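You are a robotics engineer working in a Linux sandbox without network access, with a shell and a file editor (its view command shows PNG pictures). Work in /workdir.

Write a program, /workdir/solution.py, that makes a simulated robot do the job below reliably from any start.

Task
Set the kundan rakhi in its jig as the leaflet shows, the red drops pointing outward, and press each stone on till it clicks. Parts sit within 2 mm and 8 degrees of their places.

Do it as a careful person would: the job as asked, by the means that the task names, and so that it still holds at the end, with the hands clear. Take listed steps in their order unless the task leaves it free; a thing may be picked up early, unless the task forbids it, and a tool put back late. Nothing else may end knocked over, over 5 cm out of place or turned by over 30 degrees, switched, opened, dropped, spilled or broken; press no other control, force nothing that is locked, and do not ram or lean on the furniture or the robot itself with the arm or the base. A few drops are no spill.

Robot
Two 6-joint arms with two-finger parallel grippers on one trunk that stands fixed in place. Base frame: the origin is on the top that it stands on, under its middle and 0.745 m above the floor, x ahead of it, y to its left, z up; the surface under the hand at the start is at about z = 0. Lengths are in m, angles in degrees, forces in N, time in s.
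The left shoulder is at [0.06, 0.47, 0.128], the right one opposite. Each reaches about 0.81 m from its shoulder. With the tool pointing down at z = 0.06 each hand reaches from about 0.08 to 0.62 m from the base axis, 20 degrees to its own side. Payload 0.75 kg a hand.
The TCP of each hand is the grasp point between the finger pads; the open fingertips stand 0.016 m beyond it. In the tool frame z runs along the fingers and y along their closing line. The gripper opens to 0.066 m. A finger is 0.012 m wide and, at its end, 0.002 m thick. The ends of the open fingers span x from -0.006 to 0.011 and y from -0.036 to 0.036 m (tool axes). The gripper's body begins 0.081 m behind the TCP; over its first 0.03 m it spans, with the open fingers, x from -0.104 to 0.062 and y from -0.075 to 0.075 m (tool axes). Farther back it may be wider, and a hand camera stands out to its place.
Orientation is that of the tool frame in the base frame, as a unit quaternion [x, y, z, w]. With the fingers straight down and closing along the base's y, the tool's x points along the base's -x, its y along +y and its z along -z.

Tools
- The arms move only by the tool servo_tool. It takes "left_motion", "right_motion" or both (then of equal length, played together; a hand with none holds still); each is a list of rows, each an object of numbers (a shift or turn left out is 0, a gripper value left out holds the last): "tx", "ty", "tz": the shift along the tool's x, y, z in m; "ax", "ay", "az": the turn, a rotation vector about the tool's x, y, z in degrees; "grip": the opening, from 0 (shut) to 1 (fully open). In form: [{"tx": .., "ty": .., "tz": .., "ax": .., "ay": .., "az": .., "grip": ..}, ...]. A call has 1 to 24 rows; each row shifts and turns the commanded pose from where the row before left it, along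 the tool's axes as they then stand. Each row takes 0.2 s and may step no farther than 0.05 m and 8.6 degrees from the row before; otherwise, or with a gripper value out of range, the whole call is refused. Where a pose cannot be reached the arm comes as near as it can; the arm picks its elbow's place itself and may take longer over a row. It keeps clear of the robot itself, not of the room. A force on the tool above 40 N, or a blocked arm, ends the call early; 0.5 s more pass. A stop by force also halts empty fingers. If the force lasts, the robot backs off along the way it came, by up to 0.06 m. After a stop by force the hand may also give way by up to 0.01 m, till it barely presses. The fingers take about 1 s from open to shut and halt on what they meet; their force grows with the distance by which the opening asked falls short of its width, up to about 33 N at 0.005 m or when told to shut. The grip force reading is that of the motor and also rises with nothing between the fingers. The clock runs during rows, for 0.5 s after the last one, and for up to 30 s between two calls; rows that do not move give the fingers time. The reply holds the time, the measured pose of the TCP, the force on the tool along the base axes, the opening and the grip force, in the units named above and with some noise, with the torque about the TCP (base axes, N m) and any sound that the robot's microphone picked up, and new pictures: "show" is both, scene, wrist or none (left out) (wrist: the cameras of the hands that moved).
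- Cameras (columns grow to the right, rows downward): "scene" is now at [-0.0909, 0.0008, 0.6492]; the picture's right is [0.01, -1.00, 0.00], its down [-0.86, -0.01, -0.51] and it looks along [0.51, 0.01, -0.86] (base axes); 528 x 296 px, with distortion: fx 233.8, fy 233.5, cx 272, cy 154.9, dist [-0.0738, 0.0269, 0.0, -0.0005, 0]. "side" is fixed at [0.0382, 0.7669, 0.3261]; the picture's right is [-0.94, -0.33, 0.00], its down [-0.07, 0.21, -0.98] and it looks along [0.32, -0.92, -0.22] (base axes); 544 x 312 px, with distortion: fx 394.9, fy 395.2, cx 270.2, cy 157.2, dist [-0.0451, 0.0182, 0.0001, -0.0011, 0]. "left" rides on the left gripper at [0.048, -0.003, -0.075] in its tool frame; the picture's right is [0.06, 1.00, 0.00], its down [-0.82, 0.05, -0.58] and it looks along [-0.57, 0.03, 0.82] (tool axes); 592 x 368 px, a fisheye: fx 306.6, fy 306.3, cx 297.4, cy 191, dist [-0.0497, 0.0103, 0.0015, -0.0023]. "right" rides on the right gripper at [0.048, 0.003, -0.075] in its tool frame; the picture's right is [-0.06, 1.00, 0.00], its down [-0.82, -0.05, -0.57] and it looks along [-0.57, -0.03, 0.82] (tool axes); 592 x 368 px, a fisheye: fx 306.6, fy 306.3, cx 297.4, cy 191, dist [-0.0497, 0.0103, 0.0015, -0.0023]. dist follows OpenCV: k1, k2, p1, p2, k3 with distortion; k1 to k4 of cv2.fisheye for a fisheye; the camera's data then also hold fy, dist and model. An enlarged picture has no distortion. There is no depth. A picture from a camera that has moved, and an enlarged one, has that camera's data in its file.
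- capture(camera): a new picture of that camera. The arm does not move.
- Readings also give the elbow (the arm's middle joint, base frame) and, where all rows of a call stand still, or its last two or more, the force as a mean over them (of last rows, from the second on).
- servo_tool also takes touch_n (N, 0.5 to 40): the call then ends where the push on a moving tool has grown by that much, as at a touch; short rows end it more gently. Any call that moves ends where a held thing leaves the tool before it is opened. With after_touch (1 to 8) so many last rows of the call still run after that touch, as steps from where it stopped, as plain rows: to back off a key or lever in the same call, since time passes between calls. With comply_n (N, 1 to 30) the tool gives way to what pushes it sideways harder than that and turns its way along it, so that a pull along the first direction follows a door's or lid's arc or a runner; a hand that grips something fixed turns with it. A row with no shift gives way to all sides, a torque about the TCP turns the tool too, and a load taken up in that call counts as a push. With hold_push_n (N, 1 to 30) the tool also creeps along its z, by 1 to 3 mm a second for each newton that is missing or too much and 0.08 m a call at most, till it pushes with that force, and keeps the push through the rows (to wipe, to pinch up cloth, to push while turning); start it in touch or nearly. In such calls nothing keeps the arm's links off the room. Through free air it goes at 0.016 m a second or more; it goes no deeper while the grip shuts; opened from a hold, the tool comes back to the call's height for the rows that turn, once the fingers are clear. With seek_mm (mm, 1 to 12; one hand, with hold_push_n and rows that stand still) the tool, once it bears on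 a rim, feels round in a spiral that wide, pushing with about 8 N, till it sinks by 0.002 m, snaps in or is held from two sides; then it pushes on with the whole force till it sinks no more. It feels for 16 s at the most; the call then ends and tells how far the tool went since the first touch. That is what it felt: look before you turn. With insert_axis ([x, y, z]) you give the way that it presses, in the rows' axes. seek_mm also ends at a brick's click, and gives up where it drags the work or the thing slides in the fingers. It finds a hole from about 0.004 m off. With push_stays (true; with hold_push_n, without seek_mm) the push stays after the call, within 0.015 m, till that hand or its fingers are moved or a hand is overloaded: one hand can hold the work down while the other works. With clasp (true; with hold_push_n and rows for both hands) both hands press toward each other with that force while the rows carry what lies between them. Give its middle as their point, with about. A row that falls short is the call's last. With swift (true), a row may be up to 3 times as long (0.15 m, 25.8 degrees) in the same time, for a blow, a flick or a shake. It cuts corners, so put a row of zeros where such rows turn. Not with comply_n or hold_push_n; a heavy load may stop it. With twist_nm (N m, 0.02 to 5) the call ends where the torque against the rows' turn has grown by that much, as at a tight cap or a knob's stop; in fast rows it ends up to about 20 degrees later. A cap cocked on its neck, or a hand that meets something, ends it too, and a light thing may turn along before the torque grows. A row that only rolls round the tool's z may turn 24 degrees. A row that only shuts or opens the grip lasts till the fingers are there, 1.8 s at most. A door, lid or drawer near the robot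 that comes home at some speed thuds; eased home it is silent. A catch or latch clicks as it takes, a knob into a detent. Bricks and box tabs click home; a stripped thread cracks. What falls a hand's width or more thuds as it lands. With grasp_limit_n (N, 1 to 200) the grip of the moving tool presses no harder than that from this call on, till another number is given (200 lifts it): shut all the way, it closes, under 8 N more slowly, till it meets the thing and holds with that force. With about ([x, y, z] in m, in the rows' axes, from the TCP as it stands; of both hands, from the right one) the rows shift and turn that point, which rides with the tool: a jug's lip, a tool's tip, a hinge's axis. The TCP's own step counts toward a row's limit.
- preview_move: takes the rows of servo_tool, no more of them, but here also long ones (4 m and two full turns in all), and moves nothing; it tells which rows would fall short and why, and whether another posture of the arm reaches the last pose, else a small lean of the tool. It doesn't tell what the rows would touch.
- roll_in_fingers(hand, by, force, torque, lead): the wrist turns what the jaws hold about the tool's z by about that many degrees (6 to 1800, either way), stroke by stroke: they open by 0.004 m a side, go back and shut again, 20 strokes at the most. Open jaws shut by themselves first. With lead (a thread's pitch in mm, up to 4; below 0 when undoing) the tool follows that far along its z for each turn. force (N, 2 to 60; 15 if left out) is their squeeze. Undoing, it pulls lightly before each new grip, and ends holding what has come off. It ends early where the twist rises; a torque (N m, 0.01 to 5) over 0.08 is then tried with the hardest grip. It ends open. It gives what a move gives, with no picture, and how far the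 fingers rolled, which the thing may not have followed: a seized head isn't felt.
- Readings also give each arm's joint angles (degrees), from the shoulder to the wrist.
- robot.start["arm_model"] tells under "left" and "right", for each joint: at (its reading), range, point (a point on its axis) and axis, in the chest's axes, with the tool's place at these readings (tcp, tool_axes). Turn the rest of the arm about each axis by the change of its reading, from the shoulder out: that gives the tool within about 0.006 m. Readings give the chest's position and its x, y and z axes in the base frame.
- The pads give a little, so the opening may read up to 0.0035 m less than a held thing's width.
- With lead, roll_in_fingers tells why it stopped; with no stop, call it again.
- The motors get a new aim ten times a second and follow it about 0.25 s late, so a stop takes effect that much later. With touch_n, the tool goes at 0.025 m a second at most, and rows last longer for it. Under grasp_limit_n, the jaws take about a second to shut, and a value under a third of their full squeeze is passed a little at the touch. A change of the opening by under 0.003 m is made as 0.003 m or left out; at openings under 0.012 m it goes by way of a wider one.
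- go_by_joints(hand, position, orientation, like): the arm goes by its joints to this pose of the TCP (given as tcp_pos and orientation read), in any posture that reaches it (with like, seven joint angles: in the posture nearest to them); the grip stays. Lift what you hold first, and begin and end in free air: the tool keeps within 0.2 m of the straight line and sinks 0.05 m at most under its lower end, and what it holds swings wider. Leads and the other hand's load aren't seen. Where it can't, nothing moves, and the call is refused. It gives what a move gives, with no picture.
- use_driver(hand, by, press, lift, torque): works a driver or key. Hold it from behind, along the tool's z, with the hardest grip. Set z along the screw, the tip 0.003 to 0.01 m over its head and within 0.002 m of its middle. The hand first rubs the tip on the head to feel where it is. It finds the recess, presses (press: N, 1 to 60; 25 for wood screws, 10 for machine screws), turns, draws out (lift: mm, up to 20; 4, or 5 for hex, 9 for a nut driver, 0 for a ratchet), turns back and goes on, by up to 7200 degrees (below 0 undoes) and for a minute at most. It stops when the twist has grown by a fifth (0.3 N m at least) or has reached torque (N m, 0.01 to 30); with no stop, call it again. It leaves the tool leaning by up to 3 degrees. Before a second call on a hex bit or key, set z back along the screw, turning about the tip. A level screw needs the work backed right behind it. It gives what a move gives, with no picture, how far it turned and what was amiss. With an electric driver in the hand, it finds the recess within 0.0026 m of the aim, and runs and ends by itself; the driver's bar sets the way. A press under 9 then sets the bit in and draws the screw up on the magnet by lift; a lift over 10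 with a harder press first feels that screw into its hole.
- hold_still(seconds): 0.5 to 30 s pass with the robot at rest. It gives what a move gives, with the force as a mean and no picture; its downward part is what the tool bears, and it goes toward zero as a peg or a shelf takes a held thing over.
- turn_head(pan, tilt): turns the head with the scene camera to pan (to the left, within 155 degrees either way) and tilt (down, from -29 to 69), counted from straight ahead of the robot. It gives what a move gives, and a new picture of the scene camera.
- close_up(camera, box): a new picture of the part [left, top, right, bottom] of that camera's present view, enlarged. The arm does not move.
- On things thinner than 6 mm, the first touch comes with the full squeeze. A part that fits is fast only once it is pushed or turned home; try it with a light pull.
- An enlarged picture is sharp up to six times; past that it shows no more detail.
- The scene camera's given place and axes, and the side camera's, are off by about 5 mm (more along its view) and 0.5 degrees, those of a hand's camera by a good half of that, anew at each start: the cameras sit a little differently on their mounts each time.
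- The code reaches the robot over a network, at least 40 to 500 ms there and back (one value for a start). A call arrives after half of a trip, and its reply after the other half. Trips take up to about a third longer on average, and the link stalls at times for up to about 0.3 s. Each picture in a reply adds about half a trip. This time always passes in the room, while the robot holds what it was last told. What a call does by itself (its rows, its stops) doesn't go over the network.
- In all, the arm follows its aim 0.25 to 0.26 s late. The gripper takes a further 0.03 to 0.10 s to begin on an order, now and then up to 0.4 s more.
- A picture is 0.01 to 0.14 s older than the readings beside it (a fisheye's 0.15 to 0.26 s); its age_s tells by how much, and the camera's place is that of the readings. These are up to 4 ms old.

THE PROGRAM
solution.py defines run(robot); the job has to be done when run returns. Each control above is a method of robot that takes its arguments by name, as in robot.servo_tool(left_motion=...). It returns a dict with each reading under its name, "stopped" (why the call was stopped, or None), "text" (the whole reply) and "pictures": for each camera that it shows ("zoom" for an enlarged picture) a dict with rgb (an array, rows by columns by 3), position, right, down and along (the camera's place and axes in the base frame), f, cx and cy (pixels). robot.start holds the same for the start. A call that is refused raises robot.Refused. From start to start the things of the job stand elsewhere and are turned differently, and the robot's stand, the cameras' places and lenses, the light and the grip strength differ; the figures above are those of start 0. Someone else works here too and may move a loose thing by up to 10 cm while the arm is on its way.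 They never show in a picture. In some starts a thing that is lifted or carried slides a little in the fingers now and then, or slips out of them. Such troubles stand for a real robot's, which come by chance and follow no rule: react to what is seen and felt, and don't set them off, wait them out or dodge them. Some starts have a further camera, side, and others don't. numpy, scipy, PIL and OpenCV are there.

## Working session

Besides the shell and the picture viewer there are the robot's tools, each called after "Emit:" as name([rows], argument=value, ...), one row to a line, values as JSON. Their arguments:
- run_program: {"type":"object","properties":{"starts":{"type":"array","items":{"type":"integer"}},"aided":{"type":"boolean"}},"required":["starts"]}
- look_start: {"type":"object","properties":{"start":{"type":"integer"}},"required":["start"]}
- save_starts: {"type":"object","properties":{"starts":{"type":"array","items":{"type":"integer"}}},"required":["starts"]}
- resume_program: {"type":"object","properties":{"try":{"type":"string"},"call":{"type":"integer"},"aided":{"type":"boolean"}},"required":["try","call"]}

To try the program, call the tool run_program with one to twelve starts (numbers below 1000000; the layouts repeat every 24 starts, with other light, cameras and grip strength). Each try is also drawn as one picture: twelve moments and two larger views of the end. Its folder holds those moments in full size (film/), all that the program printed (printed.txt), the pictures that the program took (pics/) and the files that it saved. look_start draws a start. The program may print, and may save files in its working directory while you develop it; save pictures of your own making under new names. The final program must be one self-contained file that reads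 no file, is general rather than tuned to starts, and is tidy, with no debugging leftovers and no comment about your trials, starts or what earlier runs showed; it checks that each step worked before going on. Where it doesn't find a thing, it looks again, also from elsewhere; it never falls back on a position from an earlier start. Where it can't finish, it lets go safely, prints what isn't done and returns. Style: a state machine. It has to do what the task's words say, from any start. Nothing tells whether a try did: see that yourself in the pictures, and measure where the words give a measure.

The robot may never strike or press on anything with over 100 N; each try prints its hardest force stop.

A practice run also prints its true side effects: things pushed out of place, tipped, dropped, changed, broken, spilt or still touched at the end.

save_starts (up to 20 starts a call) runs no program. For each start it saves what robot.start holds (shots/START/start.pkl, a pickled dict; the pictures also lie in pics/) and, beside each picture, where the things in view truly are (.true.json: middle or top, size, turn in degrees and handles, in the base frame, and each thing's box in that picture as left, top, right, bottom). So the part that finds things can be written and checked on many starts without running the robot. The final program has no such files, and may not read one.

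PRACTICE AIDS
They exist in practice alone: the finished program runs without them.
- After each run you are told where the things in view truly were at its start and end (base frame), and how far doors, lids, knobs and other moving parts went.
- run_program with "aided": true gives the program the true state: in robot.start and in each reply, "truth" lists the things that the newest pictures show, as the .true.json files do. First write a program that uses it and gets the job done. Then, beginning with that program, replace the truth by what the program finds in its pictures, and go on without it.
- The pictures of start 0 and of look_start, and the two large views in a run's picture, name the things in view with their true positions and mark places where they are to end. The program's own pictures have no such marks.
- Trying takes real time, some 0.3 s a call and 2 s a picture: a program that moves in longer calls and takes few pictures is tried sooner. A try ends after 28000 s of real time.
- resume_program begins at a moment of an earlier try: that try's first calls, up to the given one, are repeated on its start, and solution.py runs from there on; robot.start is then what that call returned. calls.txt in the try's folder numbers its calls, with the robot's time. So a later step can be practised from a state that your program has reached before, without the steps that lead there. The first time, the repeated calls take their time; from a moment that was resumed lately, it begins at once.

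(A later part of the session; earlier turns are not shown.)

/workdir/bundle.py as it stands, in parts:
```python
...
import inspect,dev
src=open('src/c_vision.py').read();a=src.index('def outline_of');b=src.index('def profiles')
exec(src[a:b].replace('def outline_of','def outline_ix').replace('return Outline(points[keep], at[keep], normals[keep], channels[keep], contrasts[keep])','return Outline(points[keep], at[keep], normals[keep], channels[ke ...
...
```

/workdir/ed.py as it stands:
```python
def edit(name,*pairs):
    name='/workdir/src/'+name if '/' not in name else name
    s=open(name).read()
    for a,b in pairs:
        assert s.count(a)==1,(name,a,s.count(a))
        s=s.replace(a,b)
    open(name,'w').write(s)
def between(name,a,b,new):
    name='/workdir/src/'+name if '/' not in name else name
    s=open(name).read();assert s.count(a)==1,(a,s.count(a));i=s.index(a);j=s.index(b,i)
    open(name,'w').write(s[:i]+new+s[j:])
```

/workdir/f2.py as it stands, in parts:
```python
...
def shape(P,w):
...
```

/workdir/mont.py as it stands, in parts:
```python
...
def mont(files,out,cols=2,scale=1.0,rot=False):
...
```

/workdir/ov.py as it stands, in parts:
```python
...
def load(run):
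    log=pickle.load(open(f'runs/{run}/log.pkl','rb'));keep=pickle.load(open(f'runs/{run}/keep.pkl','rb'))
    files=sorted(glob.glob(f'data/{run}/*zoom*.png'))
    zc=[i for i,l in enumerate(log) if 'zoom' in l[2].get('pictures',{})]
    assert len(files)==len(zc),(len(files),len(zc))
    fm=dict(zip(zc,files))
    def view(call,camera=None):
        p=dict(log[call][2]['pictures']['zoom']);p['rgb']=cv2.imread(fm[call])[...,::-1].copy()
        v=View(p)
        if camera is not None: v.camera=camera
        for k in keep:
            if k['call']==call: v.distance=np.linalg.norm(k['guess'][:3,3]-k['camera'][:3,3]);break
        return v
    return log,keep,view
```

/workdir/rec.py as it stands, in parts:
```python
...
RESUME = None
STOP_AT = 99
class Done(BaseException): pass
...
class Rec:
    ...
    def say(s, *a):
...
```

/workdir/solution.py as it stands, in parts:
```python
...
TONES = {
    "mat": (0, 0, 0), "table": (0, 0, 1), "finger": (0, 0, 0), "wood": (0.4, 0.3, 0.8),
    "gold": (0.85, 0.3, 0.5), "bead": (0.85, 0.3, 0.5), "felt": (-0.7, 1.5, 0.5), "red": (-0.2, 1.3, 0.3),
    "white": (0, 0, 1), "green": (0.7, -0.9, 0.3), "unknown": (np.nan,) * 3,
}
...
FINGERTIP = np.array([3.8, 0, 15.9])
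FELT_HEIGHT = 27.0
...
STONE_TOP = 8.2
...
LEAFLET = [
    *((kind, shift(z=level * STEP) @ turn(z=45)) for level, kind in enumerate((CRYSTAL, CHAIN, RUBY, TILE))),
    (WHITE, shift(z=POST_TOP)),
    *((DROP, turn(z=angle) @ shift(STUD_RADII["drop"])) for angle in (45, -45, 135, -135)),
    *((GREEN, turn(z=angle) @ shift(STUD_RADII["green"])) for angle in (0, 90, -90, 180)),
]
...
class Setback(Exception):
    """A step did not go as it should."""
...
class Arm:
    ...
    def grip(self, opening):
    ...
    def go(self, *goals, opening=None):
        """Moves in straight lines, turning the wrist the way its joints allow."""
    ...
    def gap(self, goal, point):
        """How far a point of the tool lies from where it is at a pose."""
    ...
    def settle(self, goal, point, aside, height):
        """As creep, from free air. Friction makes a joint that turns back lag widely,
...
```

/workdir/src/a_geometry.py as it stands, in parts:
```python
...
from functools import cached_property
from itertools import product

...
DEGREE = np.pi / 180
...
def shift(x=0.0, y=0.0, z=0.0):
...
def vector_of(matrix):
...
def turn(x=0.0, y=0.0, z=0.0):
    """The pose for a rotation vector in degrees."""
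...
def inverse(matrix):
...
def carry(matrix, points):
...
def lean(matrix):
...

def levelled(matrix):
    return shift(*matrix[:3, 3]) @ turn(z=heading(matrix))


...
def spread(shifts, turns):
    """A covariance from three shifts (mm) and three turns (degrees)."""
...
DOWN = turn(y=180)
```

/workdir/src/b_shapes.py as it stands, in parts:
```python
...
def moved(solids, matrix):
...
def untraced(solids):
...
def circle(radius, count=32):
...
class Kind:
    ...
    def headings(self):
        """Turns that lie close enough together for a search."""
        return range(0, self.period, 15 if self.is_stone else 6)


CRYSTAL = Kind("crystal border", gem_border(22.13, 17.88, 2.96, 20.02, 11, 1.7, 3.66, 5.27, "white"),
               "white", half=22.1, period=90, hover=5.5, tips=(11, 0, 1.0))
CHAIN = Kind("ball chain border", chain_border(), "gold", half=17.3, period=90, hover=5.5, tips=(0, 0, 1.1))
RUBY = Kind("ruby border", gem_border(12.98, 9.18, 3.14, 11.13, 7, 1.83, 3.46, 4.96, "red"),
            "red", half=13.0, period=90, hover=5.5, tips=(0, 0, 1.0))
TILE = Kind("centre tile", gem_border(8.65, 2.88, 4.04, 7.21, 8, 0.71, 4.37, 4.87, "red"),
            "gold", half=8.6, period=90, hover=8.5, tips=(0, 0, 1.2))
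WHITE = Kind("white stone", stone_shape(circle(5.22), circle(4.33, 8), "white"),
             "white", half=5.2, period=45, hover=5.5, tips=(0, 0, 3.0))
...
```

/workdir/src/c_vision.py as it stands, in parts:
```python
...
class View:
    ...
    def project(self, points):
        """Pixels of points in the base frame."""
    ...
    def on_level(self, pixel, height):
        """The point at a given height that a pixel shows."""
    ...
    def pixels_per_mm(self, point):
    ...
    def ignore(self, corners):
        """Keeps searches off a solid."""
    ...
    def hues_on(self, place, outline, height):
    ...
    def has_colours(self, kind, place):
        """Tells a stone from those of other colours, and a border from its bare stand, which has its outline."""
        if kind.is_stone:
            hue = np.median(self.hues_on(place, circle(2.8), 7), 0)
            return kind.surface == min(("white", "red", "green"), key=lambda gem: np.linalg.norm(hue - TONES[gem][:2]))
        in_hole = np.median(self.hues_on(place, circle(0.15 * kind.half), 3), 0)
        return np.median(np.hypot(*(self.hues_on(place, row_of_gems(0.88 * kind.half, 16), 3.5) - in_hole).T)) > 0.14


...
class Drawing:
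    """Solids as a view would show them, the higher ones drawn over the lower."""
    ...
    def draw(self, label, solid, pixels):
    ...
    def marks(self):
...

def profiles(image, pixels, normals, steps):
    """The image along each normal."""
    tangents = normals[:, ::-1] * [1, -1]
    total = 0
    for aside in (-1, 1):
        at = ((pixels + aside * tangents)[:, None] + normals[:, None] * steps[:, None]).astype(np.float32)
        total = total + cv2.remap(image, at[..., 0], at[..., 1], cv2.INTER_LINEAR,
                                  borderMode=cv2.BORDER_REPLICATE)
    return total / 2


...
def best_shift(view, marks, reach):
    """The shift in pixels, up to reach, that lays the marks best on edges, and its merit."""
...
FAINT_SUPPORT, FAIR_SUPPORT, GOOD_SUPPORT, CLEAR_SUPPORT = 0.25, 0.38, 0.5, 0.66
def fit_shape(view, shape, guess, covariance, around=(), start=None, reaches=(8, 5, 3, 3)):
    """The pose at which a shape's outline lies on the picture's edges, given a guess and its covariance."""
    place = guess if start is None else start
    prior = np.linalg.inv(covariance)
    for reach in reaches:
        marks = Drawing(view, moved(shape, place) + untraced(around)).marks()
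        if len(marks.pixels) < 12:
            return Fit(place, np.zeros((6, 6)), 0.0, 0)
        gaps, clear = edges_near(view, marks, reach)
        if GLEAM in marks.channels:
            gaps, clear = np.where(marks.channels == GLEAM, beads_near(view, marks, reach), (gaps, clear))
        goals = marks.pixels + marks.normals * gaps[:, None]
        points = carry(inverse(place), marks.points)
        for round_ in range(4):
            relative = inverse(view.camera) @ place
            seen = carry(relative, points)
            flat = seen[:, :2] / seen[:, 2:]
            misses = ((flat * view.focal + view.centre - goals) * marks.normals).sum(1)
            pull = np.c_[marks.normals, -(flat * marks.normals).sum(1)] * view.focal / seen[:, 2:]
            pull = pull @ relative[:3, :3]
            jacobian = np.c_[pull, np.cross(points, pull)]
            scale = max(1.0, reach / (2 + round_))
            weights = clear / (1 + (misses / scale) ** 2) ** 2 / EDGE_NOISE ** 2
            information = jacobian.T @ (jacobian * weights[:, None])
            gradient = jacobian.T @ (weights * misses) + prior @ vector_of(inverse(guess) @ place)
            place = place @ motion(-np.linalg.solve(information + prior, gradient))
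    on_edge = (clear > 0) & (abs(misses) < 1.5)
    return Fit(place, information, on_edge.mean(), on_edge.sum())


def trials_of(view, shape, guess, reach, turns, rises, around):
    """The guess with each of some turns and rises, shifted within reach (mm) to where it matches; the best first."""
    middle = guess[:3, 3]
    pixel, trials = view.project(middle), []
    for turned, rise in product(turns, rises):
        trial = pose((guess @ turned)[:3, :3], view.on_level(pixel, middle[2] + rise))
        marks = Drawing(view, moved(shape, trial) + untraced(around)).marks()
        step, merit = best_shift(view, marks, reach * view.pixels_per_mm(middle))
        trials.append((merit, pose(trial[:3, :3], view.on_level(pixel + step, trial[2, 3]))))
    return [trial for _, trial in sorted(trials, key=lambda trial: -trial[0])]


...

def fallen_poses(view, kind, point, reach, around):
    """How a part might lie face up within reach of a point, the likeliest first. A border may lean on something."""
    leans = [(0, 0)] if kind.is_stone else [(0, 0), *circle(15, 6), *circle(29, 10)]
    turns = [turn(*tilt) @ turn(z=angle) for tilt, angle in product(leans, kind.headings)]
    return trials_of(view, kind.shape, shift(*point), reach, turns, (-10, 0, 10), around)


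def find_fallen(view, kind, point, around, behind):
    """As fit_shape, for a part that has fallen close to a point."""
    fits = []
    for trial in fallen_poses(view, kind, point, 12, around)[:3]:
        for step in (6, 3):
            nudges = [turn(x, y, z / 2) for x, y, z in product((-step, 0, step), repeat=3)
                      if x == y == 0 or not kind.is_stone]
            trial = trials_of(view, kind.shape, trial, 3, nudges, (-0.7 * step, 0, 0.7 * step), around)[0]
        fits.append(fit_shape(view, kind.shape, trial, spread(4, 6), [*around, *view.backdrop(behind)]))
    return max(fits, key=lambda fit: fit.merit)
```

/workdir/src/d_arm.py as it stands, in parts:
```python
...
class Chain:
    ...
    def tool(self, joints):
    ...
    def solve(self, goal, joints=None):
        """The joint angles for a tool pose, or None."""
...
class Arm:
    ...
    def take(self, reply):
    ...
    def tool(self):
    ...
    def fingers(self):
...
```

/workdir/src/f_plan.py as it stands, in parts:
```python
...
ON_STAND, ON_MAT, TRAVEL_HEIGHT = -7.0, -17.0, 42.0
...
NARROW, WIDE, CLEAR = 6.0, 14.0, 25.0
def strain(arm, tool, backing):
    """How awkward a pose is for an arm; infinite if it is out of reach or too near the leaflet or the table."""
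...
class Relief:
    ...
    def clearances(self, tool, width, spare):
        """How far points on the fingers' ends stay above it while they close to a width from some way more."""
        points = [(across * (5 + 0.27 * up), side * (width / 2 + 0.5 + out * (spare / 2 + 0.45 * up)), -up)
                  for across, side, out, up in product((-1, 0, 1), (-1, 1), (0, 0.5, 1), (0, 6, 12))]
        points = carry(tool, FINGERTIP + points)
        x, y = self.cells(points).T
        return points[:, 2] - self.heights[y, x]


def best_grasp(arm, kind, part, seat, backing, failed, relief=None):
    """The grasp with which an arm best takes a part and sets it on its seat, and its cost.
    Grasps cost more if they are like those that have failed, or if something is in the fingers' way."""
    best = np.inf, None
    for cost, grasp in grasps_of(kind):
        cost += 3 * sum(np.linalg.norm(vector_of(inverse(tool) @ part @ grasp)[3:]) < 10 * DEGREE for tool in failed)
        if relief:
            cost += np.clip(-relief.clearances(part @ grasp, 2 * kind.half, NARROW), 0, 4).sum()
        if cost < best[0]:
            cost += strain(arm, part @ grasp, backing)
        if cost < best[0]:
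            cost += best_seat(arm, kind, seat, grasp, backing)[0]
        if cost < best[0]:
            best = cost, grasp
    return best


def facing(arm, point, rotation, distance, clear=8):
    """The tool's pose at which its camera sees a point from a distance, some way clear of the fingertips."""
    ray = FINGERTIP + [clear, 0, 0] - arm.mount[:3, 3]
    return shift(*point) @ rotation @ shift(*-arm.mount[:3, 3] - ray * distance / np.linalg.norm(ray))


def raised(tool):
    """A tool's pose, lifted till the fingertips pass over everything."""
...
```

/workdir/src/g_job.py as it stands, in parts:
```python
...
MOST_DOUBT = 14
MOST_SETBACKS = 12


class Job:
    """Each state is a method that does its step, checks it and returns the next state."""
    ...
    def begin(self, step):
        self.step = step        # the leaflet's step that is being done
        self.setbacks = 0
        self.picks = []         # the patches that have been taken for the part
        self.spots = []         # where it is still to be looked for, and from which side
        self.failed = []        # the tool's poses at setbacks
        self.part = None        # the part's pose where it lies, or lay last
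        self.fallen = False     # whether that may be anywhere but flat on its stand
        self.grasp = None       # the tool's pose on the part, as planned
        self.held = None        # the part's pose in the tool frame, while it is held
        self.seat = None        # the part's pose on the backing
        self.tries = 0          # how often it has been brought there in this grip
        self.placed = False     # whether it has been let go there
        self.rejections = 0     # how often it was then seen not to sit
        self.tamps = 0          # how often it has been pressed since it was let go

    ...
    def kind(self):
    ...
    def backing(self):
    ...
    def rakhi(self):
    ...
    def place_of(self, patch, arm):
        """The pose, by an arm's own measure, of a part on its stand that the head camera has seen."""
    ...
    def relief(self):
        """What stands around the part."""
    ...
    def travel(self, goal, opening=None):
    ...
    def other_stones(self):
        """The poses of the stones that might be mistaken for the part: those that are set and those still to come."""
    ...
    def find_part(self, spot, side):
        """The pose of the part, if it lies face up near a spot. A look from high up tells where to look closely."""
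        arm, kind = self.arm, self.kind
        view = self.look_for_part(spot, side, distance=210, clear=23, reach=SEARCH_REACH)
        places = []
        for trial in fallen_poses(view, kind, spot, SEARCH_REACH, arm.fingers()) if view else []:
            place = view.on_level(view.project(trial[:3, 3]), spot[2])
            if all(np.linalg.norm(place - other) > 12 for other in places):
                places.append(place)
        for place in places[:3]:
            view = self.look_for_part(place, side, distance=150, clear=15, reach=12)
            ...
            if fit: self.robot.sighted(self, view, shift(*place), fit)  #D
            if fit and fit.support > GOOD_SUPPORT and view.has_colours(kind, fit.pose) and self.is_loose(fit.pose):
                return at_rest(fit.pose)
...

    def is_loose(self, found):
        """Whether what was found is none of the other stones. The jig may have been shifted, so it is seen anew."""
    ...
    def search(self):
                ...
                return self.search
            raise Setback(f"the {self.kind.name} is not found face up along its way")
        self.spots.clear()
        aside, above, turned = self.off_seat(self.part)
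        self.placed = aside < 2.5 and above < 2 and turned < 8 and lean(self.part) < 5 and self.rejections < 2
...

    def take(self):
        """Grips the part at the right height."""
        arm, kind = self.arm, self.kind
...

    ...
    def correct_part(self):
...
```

View /workdir/pics/v1.png

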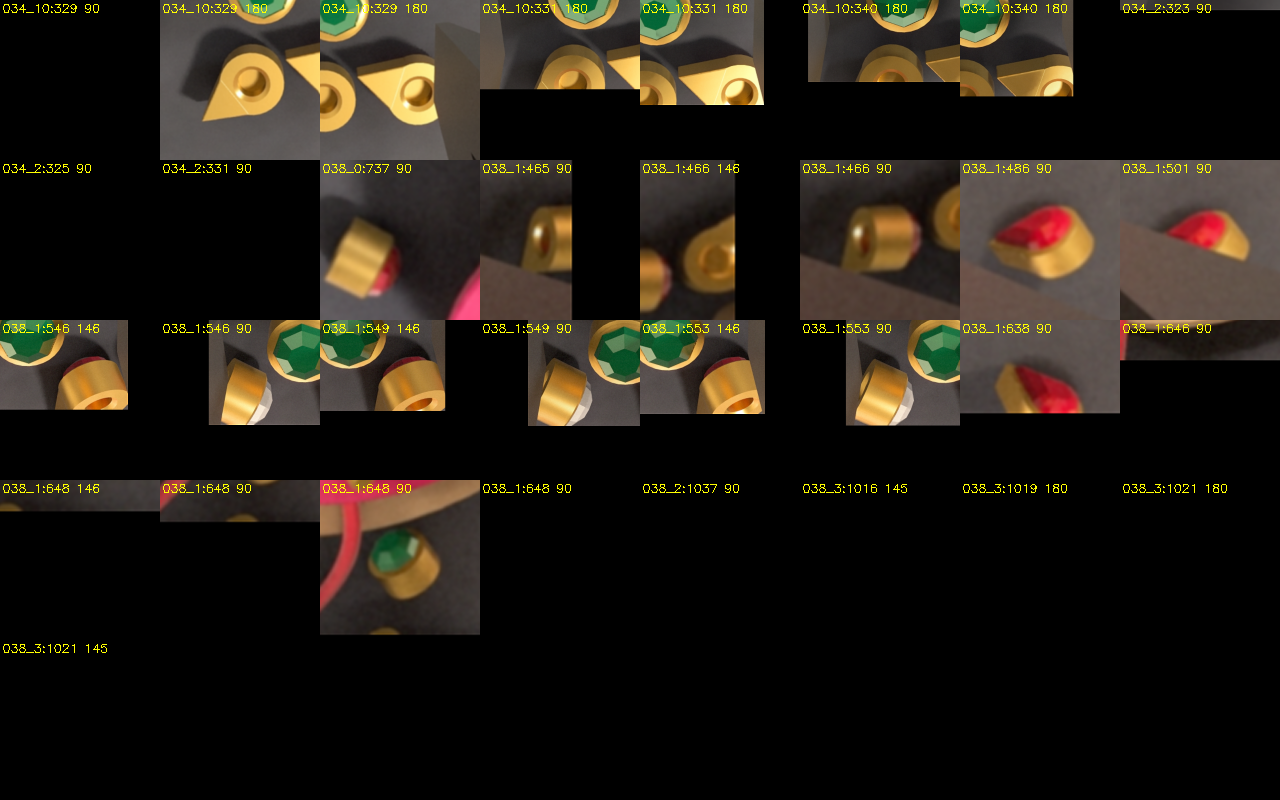

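```bash
cd /workdir && cp -r src old/src_041 && cat > p2.py <<'E'
from ed import *
edit('b_shapes.py',('''        return range(0, self.period, 15 if self.is_stone else 6)
''','''        return range(0, self.period, 15 if self.is_stone else 6)

    @property
    def rests(self):
        """How it may lie after a fall. A border may lean on something; a stone may lie on its face, crown or flank."""
        tilts = [(0, 0), (0, 180)] if self.is_stone else [(0, 0), *circle(15, 6), *circle(29, 10)]
        flanks = () if not self.is_stone else (60, -60) if self.period == 360 else (0,)
        return [*(turn(*tilt) @ turn(z=angle) for tilt, angle in product(tilts, self.headings)),
                *(turn(z=angle) @ turn(y=tilt) @ turn(z=flank)
                  for angle, tilt, flank in product(range(0, 360, 15), (90, 145), flanks))]
'''))
edit('c_vision.py',
('''def profiles(image''','''def marks_of(view, shape, place, around):
    """The marks of a shape among other solids. Seen from below, its lower solids hide the higher."""
    solids = moved(shape, place)
    if carry(inverse(place), view.camera[:3, 3])[2] < 0:
        solids.reverse()
        solids = [replace(solid, top=solids[0].top) for solid in solids]
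    return Drawing(view, solids + untraced(around)).marks()


def profiles(image'''),
('marks = Drawing(view, moved(shape, place) + untraced(around)).marks()','marks = marks_of(view, shape, place, around)'),
('''        marks = Drawing(view, moved(shape, trial) + untraced(around)).marks()
        step, merit = best_shift(view, marks, reach * view.pixels_per_mm(middle))''','''        step, merit = best_shift(view, marks_of(view, shape, trial, around), reach * view.pixels_per_mm(middle))'''))
between('c_vision.py','def fallen_poses(','def find_fallen','''def fallen_poses(view, kind, point, reach, around):
    """How a part might lie within reach of a point, the likeliest first."""
    return trials_of(view, kind.shape, shift(*point), reach, kind.rests, (-10, 0, 10), around)


''')
E
python3 p2.py; cat > flip2.py <<'E'
from ov import *
import io
from multiprocessing import Pool
cv2.setNumThreads(1)
class U(pickle.Unpickler):
    def persistent_load(s,n): return None if n=='robot' else globals()[n]
def searches(*runs):
    out=[]
    for f in sorted(sum((glob.glob(f'runs/{r}*/log.pkl') for r in runs),[])):
        run=f.split('/')[1]; log,keep,view=load(run); B=None; bt={}
        for i,l in enumerate(log):
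            for t in l[2].get('truth') or []:
                if t['name']=='rakhi backing': B=np.array(t['centre'])
            bt[i]=B
        S=pickle.load(open(f'runs/{run}/states.pkl','rb'))
        for (c,name,b),(c2,_,_) in zip(S,S[1:]):
            if name!='search': continue
            job=Job.__new__(Job); job.__dict__.update(U(io.BytesIO(b)).load())
            if not job.kind.is_stone: continue
            calls=[i for i in range(c+1,c2+1) if log[i][0]=='close_up']
            for n,i in enumerate(calls):
                def get(i=i,job=job,log=log,view=view):
                    a=job.arm; a.take(log[i-1][2] if log[i-1][0]!='close_up' else log[i-2][2]); v=view(i)
                    a.joints=a.chain.solve(v.camera@inverse(a.given_mount),a.joints); v.camera=a.tool@a.mount
                    for stone in job.other_stones(): v.ignore(carry(stone,job.kind.shape[0].corners))
                    return v
                T=[(job.backing[:3,3]+(np.array(t['centre'])-bt[i])*1000+[0,0,7],t.get('tilt',0)) for t in log[i][2].get('truth') or [] if ('drop' in t['name'])==('drop' in job.kind.name) and 'stone' in t['name'] and (t['centre'][2]<0.021 or t.get('tilt',0)>5)]
                out.append(dict(name=f"{run[:3]}_{run[9:]}:{i}",job=job,get=get,wide=n==0,T=T,spot=job.spots[0][0],kind=job.kind))
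    return out
def wide(i):
    r=C[i]; v=r['get'](); t=time.time(); places=[]
    T=[(p,tl) for p,tl in r['T'] if (abs(v.project(p)-v.project(r['spot']))<55*v.pixels_per_mm(r['spot'])).all()]
    if not T: return
    for P in fallen_poses(v,r['kind'],r['spot'],55,r['job'].arm.fingers()):
        q=v.on_level(v.project(carry(P,(0,0,4))),r['spot'][2])
        if all(np.linalg.norm(q-o)>12 for o,_ in places): places.append((q,P))
    s=f"{r['name']:12s} {r['kind'].name[:5]} {len(places)} {time.time()-t:.0f}s"
    for p,tl in T:
        s+=f" | tilt {tl} rank {[(k,round(lean(P))) for k,(q,P) in enumerate(places) if np.linalg.norm(v.on_level(v.project(p),q[2])-q)<9][:1]}"
    print(s,flush=True)
if __name__=='__main__':
    C=[r for r in searches('038') if r['wide']]
    with Pool(2) as p: p.map(wide,range(len(C)),1)
E
python3 flip2.py
```

```text
038_0:304    white 2 2s | tilt 0 rank [(0, 0)]
038_0:378    red d 2 5s | tilt 0 rank [(0, 145)]
038_0:539    red d 6 4s | tilt 0 rank [(0, 145)]
038_0:609    red d 17 3s | tilt 22 rank [(0, 180)]
038_0:601    red d 12 5s | tilt 22 rank [(1, 180)]
038_0:717    red d 14 3s | tilt 90 rank []
038_0:840    red d 9 3s | tilt 13 rank []
038_1:306    red d 15 3s | tilt 90 rank [(1, 90)]
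038_1:418    red d 5 3s | tilt 146 rank [(1, 145)] | tilt 90 rank [(0, 90)]
038_1:565    green 4 1s | tilt 90 rank [(0, 180)]
038_1:601    green 4 1s | tilt 0 rank [(0, 145)] | tilt 90 rank [(1, 145)]
038_1:435    red d 4 3s | tilt 146 rank [(0, 180)] | tilt 0 rank [(1, 180)]
038_2:487    red d 14 3s | tilt 0 rank []
038_2:562    red d 20 4s | tilt 0 rank []
038_2:763    green 19 1s | tilt 0 rank []
038_2:994    green 10 1s | tilt 0 rank []
038_3:337    white 5 1s | tilt 0 rank []
038_3:407    red d 10 3s | tilt 0 rank [(1, 145)]
038_3:574    red d 16 3s | tilt 0 rank []
038_3:607    red d 4 3s | tilt 0 rank [(3, 180)]
038_3:639    red d 2 3s | tilt 0 rank [(0, 180)]
038_3:863    green 6 1s | tilt 145 rank []
038_3:885    green 10 1s | tilt 0 rank [(5, 90)]
038_3:966    green 7 1s | tilt 0 rank []
```

```bash
cd /workdir && cat > x14.py <<'E'
from flip2 import *
C={r['name']:r for r in searches('038')}
ims=[]
for n in sys.argv[1:]:
    r=C[n]; v=r['get'](); P=fallen_poses(v,r['kind'],r['spot'],55,r['job'].arm.fingers())
    im=np.clip(255*(v.colour/255)**.75,0,255).astype(np.uint8)[...,::-1].copy()
    for k,p in enumerate(P[:60]): cv2.circle(im,tuple(v.project(carry(p,(0,0,4))).astype(int)),3 if k else 8,(0,255,0),1)
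    for p,tl in r['T']: cv2.drawMarker(im,tuple(v.project(p).astype(int)),(255,255,0),0,10)
    print(n,v.size,v.pixels_per_mm(r['spot']))
    ims.append(cv2.resize(im,(420,420)))
mont(ims,'pics/v1.png',3)
E
python3 x14.py 038_2:487 038_2:763 038_3:337 038_3:863 038_0:717 038_3:966
```

```text
038_2:487 [592 592] 4.040271003126717
038_2:763 [592 592] 4.020729598215221
038_3:337 [592 592] 4.0370101541633225
038_3:863 [592 592] 4.04930537248729
038_0:717 [592 592] 4.083888338923579
038_3:966 [592 592] 4.068803263932393
```

View /workdir/pics/v1.png

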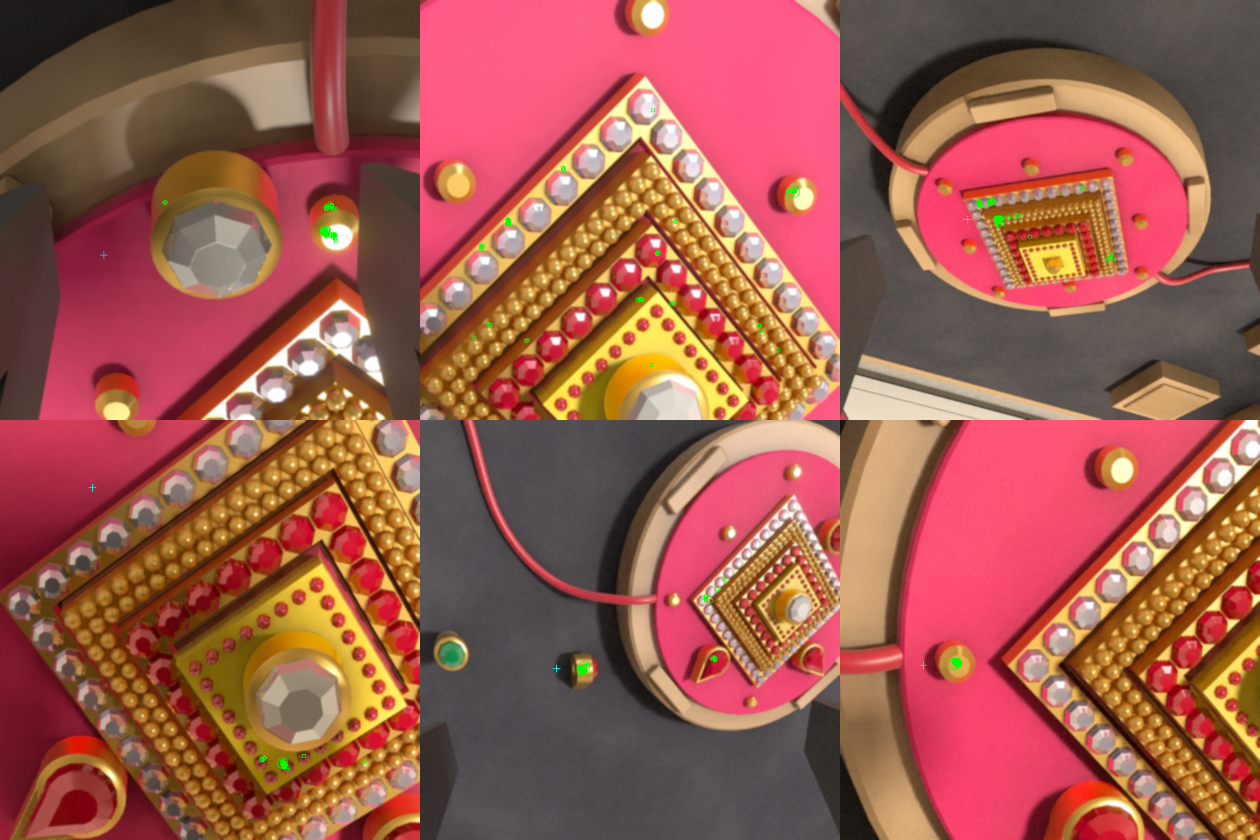

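```bash
cd /workdir && sed -i "s|files=sorted(glob.glob(f'data/{run}/\*zoom\*.png'))|files=sorted(glob.glob(f'data/{run}/*zoom*.png'),key=lambda f:int(f.split('/')[-1].split('_')[0]))|" ov.py && python3 flip2.py
```

```text
038_0:304    white 2 1s | tilt 0 rank [(0, 0)]
038_0:378    red d 2 5s | tilt 0 rank [(0, 145)]
038_0:539    red d 6 4s | tilt 0 rank [(0, 145)]
038_0:601    red d 12 5s | tilt 22 rank [(1, 180)]
038_0:609    red d 17 6s | tilt 22 rank [(0, 180)]
038_0:717    red d 14 4s | tilt 90 rank []
038_0:840    red d 9 4s | tilt 13 rank []
038_1:418    red d 5 4s | tilt 146 rank [(1, 145)] | tilt 90 rank [(0, 90)]
038_1:306    red d 15 5s | tilt 90 rank [(1, 90)]
038_1:565    green 4 2s | tilt 90 rank [(0, 180)]
038_1:601    green 4 2s | tilt 0 rank [(0, 145)] | tilt 90 rank [(1, 145)]
038_1:435    red d 4 5s | tilt 146 rank [(0, 180)] | tilt 0 rank [(1, 180)]
038_2:487    red d 3 6s | tilt 0 rank [(0, 145)]
038_2:562    red d 4 6s | tilt 0 rank [(0, 0)]
038_2:763    green 4 2s | tilt 0 rank [(0, 145)]
038_2:994    green 6 2s | tilt 0 rank [(0, 145)]
038_3:337    white 6 2s | tilt 0 rank [(0, 145)]
038_3:407    red d 7 5s | tilt 0 rank [(0, 145)]
038_3:574    red d 11 5s | tilt 0 rank [(0, 0)]
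038_3:607    red d 10 4s | tilt 0 rank [(0, 180)]
038_3:639    red d 10 5s | tilt 0 rank [(0, 180)]
038_3:863    green 5 1s | tilt 145 rank [(1, 145)]
038_3:885    green 4 2s | tilt 0 rank [(0, 145)]
038_3:966    green 3 2s | tilt 0 rank [(0, 145)]
```

```bash
cd /workdir && cat > p2.py <<'E'
from ed import *
edit('c_vision.py',('''    fits = []
    for trial in fallen_poses(view, kind, point, 12, around)[:3]:
''','''    trials, fits = fallen_poses(view, kind, point, 12, around), []
    for trial in [*filterfalse(is_toppled, trials)][:3] + [*filter(is_toppled, trials)][:6]:
'''))
edit('a_geometry.py',('from itertools import product','from itertools import filterfalse, product'),
('''def levelled(''','''def is_toppled(matrix):
    return lean(matrix) > 60


def levelled('''))
E
python3 p2.py; cat > x15.py <<'E'
from flip2 import *
def one(i):
    r=C[i]; v=r['get'](); job=r['job']; kind=r['kind']; t=time.time()
    place=v.on_level(v.centre,r['spot'][2])
    f=find_fallen(v,kind,place,job.arm.fingers(),job.rakhi()); c=carry(f.pose,(0,0,4))
    T=[tl for p,tl in r['T'] if np.linalg.norm(v.on_level(v.project(p),c[2])-c)<8]
    im=draw(v,[replace(s,top=0) for s in moved(kind.shape,f.pose)][::-1 if carry(inverse(f.pose),v.camera[:3,3])[2]<0 else 1])
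    u=v.project(c); s=v.pixels_per_mm(c)/6
    im=cv2.warpAffine(im,np.array([[s,0,u[0]-s*80],[0,s,u[1]-s*80]]),(160,160),flags=cv2.WARP_INVERSE_MAP|cv2.INTER_AREA)
    cv2.putText(im,f"{r['name'][4:]} {T}",(2,12),0,.4,(0,255,255),1)
    cv2.putText(im,f"{lean(f.pose):.0f} s{f.support:.2f} z{c[2]-job.backing[2,3]:.0f}",(2,154),0,.45,(0,255,255),1)
    return f.support,im
if __name__=='__main__':
    C=[r for r in searches('038') if not r['wide']]
    print(len(C))
    with Pool(2) as p: R=p.map(one,range(len(C)),1)
    mont([im for s,im in sorted(R,key=lambda r:-r[0])][:48],'pics/v1.png',8)
E
python3 x15.py
```

```text
154
```

View /workdir/pics/v1.png

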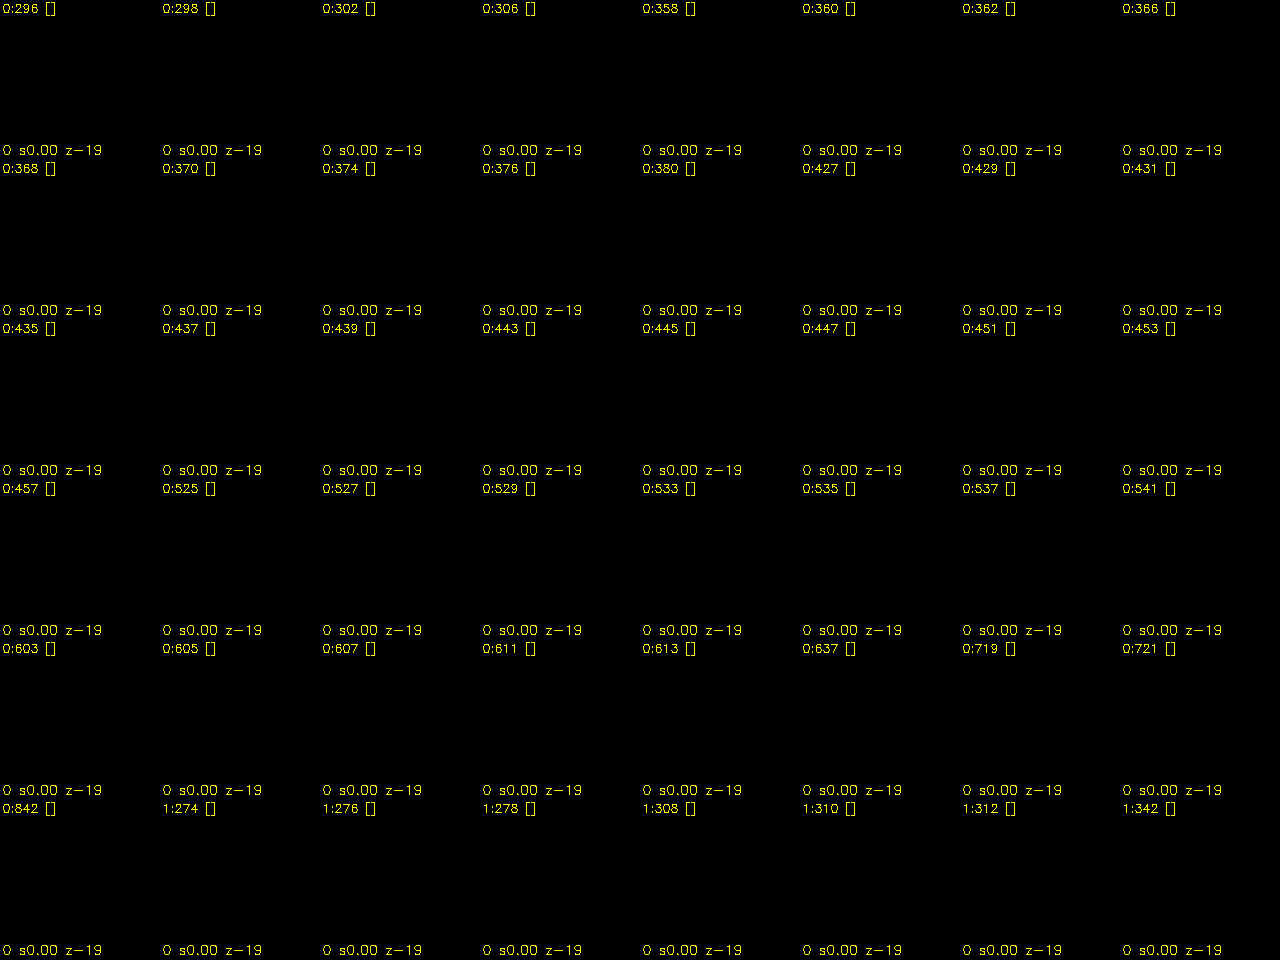

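```bash
cd /workdir && sed -i 's/v.on_level(v.centre/v.on_level(v.size\/2/' x15.py && python3 x15.py
```

```text
154
```

View /workdir/pics/v1.png

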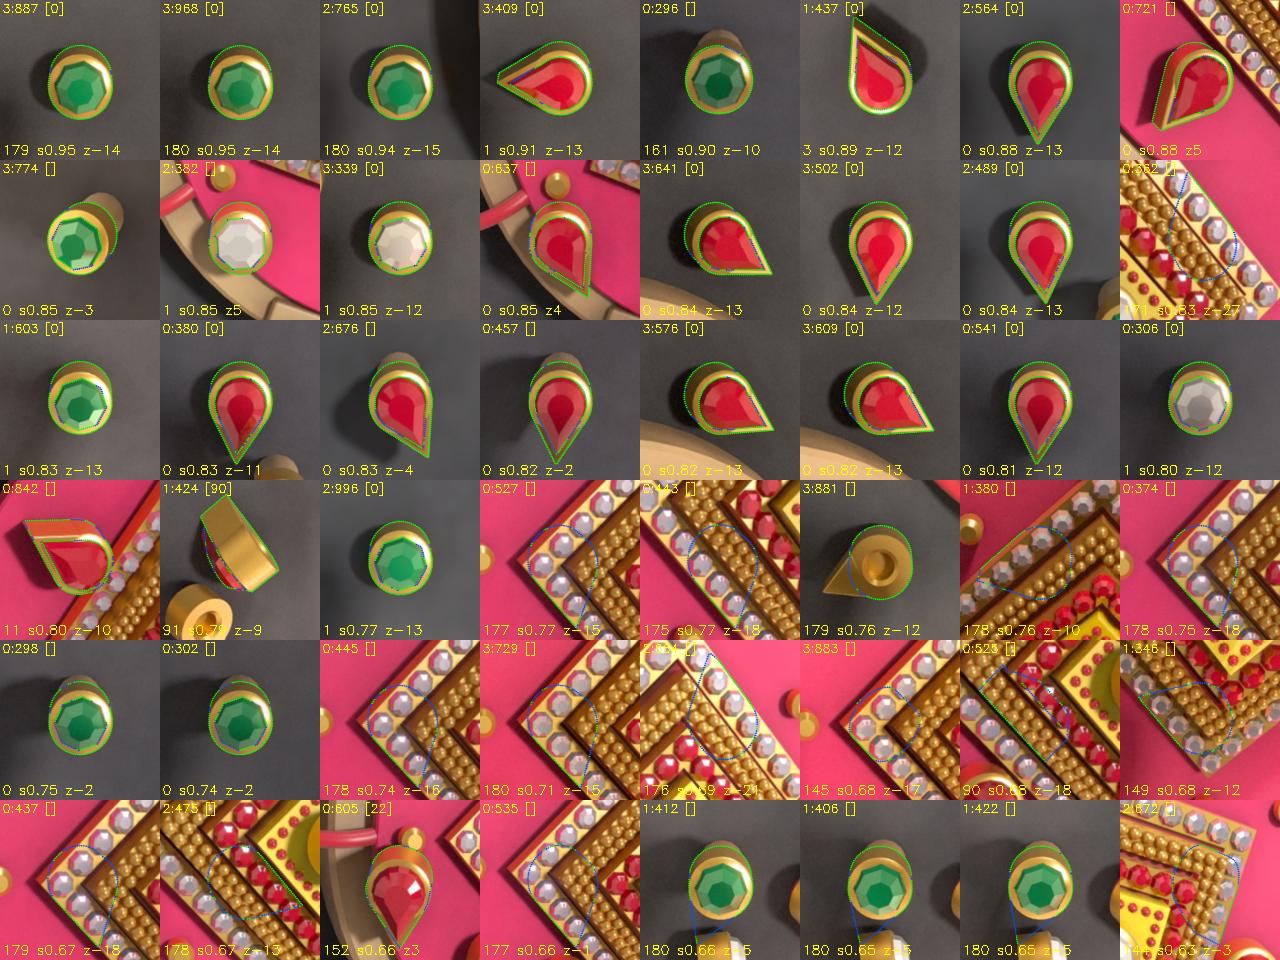

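```bash
cd /workdir && cat > p2.py <<'E'
from ed import *
s=open('src/c_vision.py').read(); i=s.index('def find_fallen(')
open('src/c_vision.py','w').write(s[:i]+'''def fit_fallen(view, kind, trial, around):
    """As fit_shape, from a rough pose of a fallen part."""
    for step in (6, 3):
        nudges = [turn(x, y, z / 2) for x, y, z in product((-step, 0, step), repeat=3)
                  if x == y == 0 or not kind.is_stone]
        trial = trials_of(view, kind.shape, trial, 3, nudges, (-0.7 * step, 0, 0.7 * step), around)[0]
    return fit_shape(view, kind.shape, trial, spread(4, 6), around)


def find_fallen(view, kind, point, around, behind):
    """The fit of a part that has fallen close to a point, or None.
    A toppled stone shows little but gold, so it has to stand out all round."""
    trials = fallen_poses(view, kind, point, 12, around)
    for toppled, count, backdrop, least in ((False, 3, behind, GOOD_SUPPORT), (True, 8, [], CLEAR_SUPPORT)):
        likeliest = [trial for trial in trials if is_toppled(trial) == toppled][:count]
        fit = max((fit_fallen(view, kind, trial, [*around, *view.backdrop(backdrop)]) for trial in likeliest),
                  key=lambda fit: fit.merit, default=None)
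        if fit and fit.support > least and view.has_colours(kind, fit.pose):
            return fit
    return None
''')
edit('a_geometry.py',('from itertools import filterfalse, product','from itertools import product'))
edit('c_vision.py',('''            hue = np.median(self.hues_on(place, circle(2.8), 7), 0)
            return kind.surface == min(("white", "red", "green"), key=lambda gem: np.linalg.norm(hue - TONES[gem][:2]))
''','''            own, height = ("gold", 1.5) if is_toppled(place) else (kind.surface, 7)
            hue = np.median(self.hues_on(place, circle(2.8), height), 0)
            return own == min((own, "white", "red", "green"), key=lambda gem: np.linalg.norm(hue - TONES[gem][:2]))
'''))
edit('f_plan.py',('''def facing(''','''def best_stroke(arm, kind, stone, backing, failed, relief):
    """The tool's poses before and after a rising stroke of the shut fingers that rolls a stone toward its base."""
    corners = np.vstack([solid.corners for solid in moved(kind.shape, stone)])
    foot = shift(*carry(stone, (0, 0, STONE_TOP / 2))[:2], corners[:, 2].min())
    ways = [-stone[:2, 2]] if lean(stone) < 165 else [(stone @ turn(z=flank))[:2, 0] for flank in (60, -60)]
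    options = []
    for (x, y), veer, side, tilt in product(ways, range(-150, 181, 30), (90, -90), range(-30, 31, 10)):
        way = foot @ turn(z=np.arctan2(y, x) / DEGREE + veer)
        rear = carry(inverse(way), corners)[:, 0].min()
        start, end, landing = (way @ shift(rear + ahead, 0, up) @ turn(z=side) @ turn(y=tilt) @ DOWN @ shift(*-FINGERTIP)
                               for ahead, up in ((-5.5, 2.5), (8, 8), (16, 2.5)))
        cost = abs(veer) / 6 + (tilt / 12) ** 2 + likeness(start, failed) + strain(arm, start, backing)
        options.append((cost + relief.hindrance(start, 0, 2) + relief.hindrance(landing, 0, 2) / 2, start, end))
    cost, start, end = min(options, key=lambda option: option[0])
    return (start, end) if cost < np.inf else None


def facing('''),
('''        return points[:, 2] - self.heights[y, x]
''','''        return points[:, 2] - self.heights[y, x]

    def hindrance(self, tool, width, spare):
        return np.clip(-self.clearances(tool, width, spare), 0, 4).sum()


def likeness(tool, failed):
    """The cost of turning the tool as in tries that have failed."""
    return 3 * sum(np.linalg.norm(vector_of(inverse(other) @ tool)[3:]) < 10 * DEGREE for other in failed)
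'''),
('''        cost += 3 * sum(np.linalg.norm(vector_of(inverse(tool) @ part @ grasp)[3:]) < 10 * DEGREE for tool in failed)
        if relief:
            cost += np.clip(-relief.clearances(part @ grasp, 2 * kind.half, NARROW), 0, 4).sum()
''','''        cost += likeness(part @ grasp, failed)
        if relief:
            cost += relief.hindrance(part @ grasp, 2 * kind.half, NARROW)
'''))
edit('g_job.py',
('''            if fit and fit.support > GOOD_SUPPORT and view.has_colours(kind, fit.pose) and self.is_loose(fit.pose):''','''            if fit and self.is_loose(fit.pose):'''),
('''if it lies face up near a spot. A look from high up tells where to look closely''','''if it lies near a spot. A look from high up tells where to look closely'''),
('''is not found face up along its way")
        self.spots.clear()
''','''is not found along its way")
        self.spots.clear()
        if is_toppled(self.part):
            return self.roll
'''),
('''    def take(self):
''','''    def roll(self):
        """Rolls a toppled stone toward its base, to look for it anew."""
        self.rolls += 1
        start, end = self.plan_stroke()
        self.travel(shift(z=20) @ start, 2 * self.kind.half + CLEAR)
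        thought = self.part
        self.correct_part()
        start, end = (shift(*(self.part - thought)[:3, 3]) @ tool for tool in (start, end))
        self.arm.grip(0)
        self.arm.settle(start, FINGERTIP, aside=1.2, height=0.8)
        self.arm.go(end)
        self.robot.say("   stroke", self.arm.gap(end, FINGERTIP), "lean", round(lean(self.part)), "tilt", round(180 - lean(start)))  #D
        self.failed.append(start)
        return self.recover

    def plan_stroke(self):
        stroke = best_stroke(self.arm, self.kind, self.part, self.backing, self.failed, self.relief())
        if stroke is None or self.rolls > MOST_ROLLS:
            self.part = None
            raise Setback(f"the {self.kind.name} cannot be rolled onto its base")
        return stroke

    def take(self):
'''),
('''MOST_SETBACKS = 12
''','''MOST_ROLLS = 10
MOST_SETBACKS = 12
'''),
('''        self.grasp = None       #''','''        self.rolls = 0          # how often it has been rolled since it toppled
        self.grasp = None       #'''))
E
python3 p2.py; cat > topple.py <<'E'


def _topple():
    original, init, search = Job.bring, Job.__init__, Job.search
    def __init__(job, robot):
        init(job, robot); job.begin(5); job.rng = np.random.default_rng(int(abs(sum(robot.start['left_tcp_pos'])) * 1e4)); job.drops = {}
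    def built(job): return [solid for kind, seat in LEAFLET[5:job.step] for solid in moved(kind.shape, seat)]
    def bring(job):
        arm, kind = job.arm, job.kind
        n = job.drops[job.step] = job.drops.get(job.step, 0) + 1
        if job.rolls or n > 3: return original(job)
        job.robot.say('FAULT'); job.setbacks = 0; job.failed = []
        arm.go(shift(z=12) @ arm.tool)
        home = job.place_of(job.picks[-1], arm)
        way = (home - job.backing)[:2, 3]
        for _ in range(200):
            at = job.backing[:2, 3] + way / np.hypot(*way) * job.rng.uniform(55, min(130, max(np.hypot(*way), 60)))
            goal = shift(*at, FELT_HEIGHT + TRAVEL_HEIGHT) @ turn(z=job.rng.uniform(-180, 180)) @ turn(y=job.rng.choice([-1, 1]) * job.rng.uniform(25, 45)) @ DOWN @ shift(*-FINGERTIP)
            if strain(arm, goal, job.backing) < 2: break
        arm.go(raised(arm.tool), goal)
        arm.grip(2 * kind.half + 4); arm.grip(0)
        raise Setback('dropped')
    def logged(job):
        n = len(job.robot.log)
        try: return search(job)
        finally:
            for l in job.robot.log[n:]:
                if l[0] == 'close_up':
                    job.robot.say('TRUTH', [(t['name'][:4], t['centre'], t.get('tilt', 0)) for t in l[2].get('truth') or [] if 'stone' in t['name'] and (t['centre'][2] < 0.021 or t.get('tilt', 0) > 5)]); break
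    Job.bring, Job.__init__, Job.built, Job.search, Job.review = bring, __init__, built, logged, Job.finish
    logged.__name__ = 'search'
_topple()
E
cat src/[a-z]_*.py rec.py topple.py | sed 's/^STOP_AT = 99/STOP_AT = 11/' > solution.py; python3 -m py_compile solution.py
```

```text
(no output)
```

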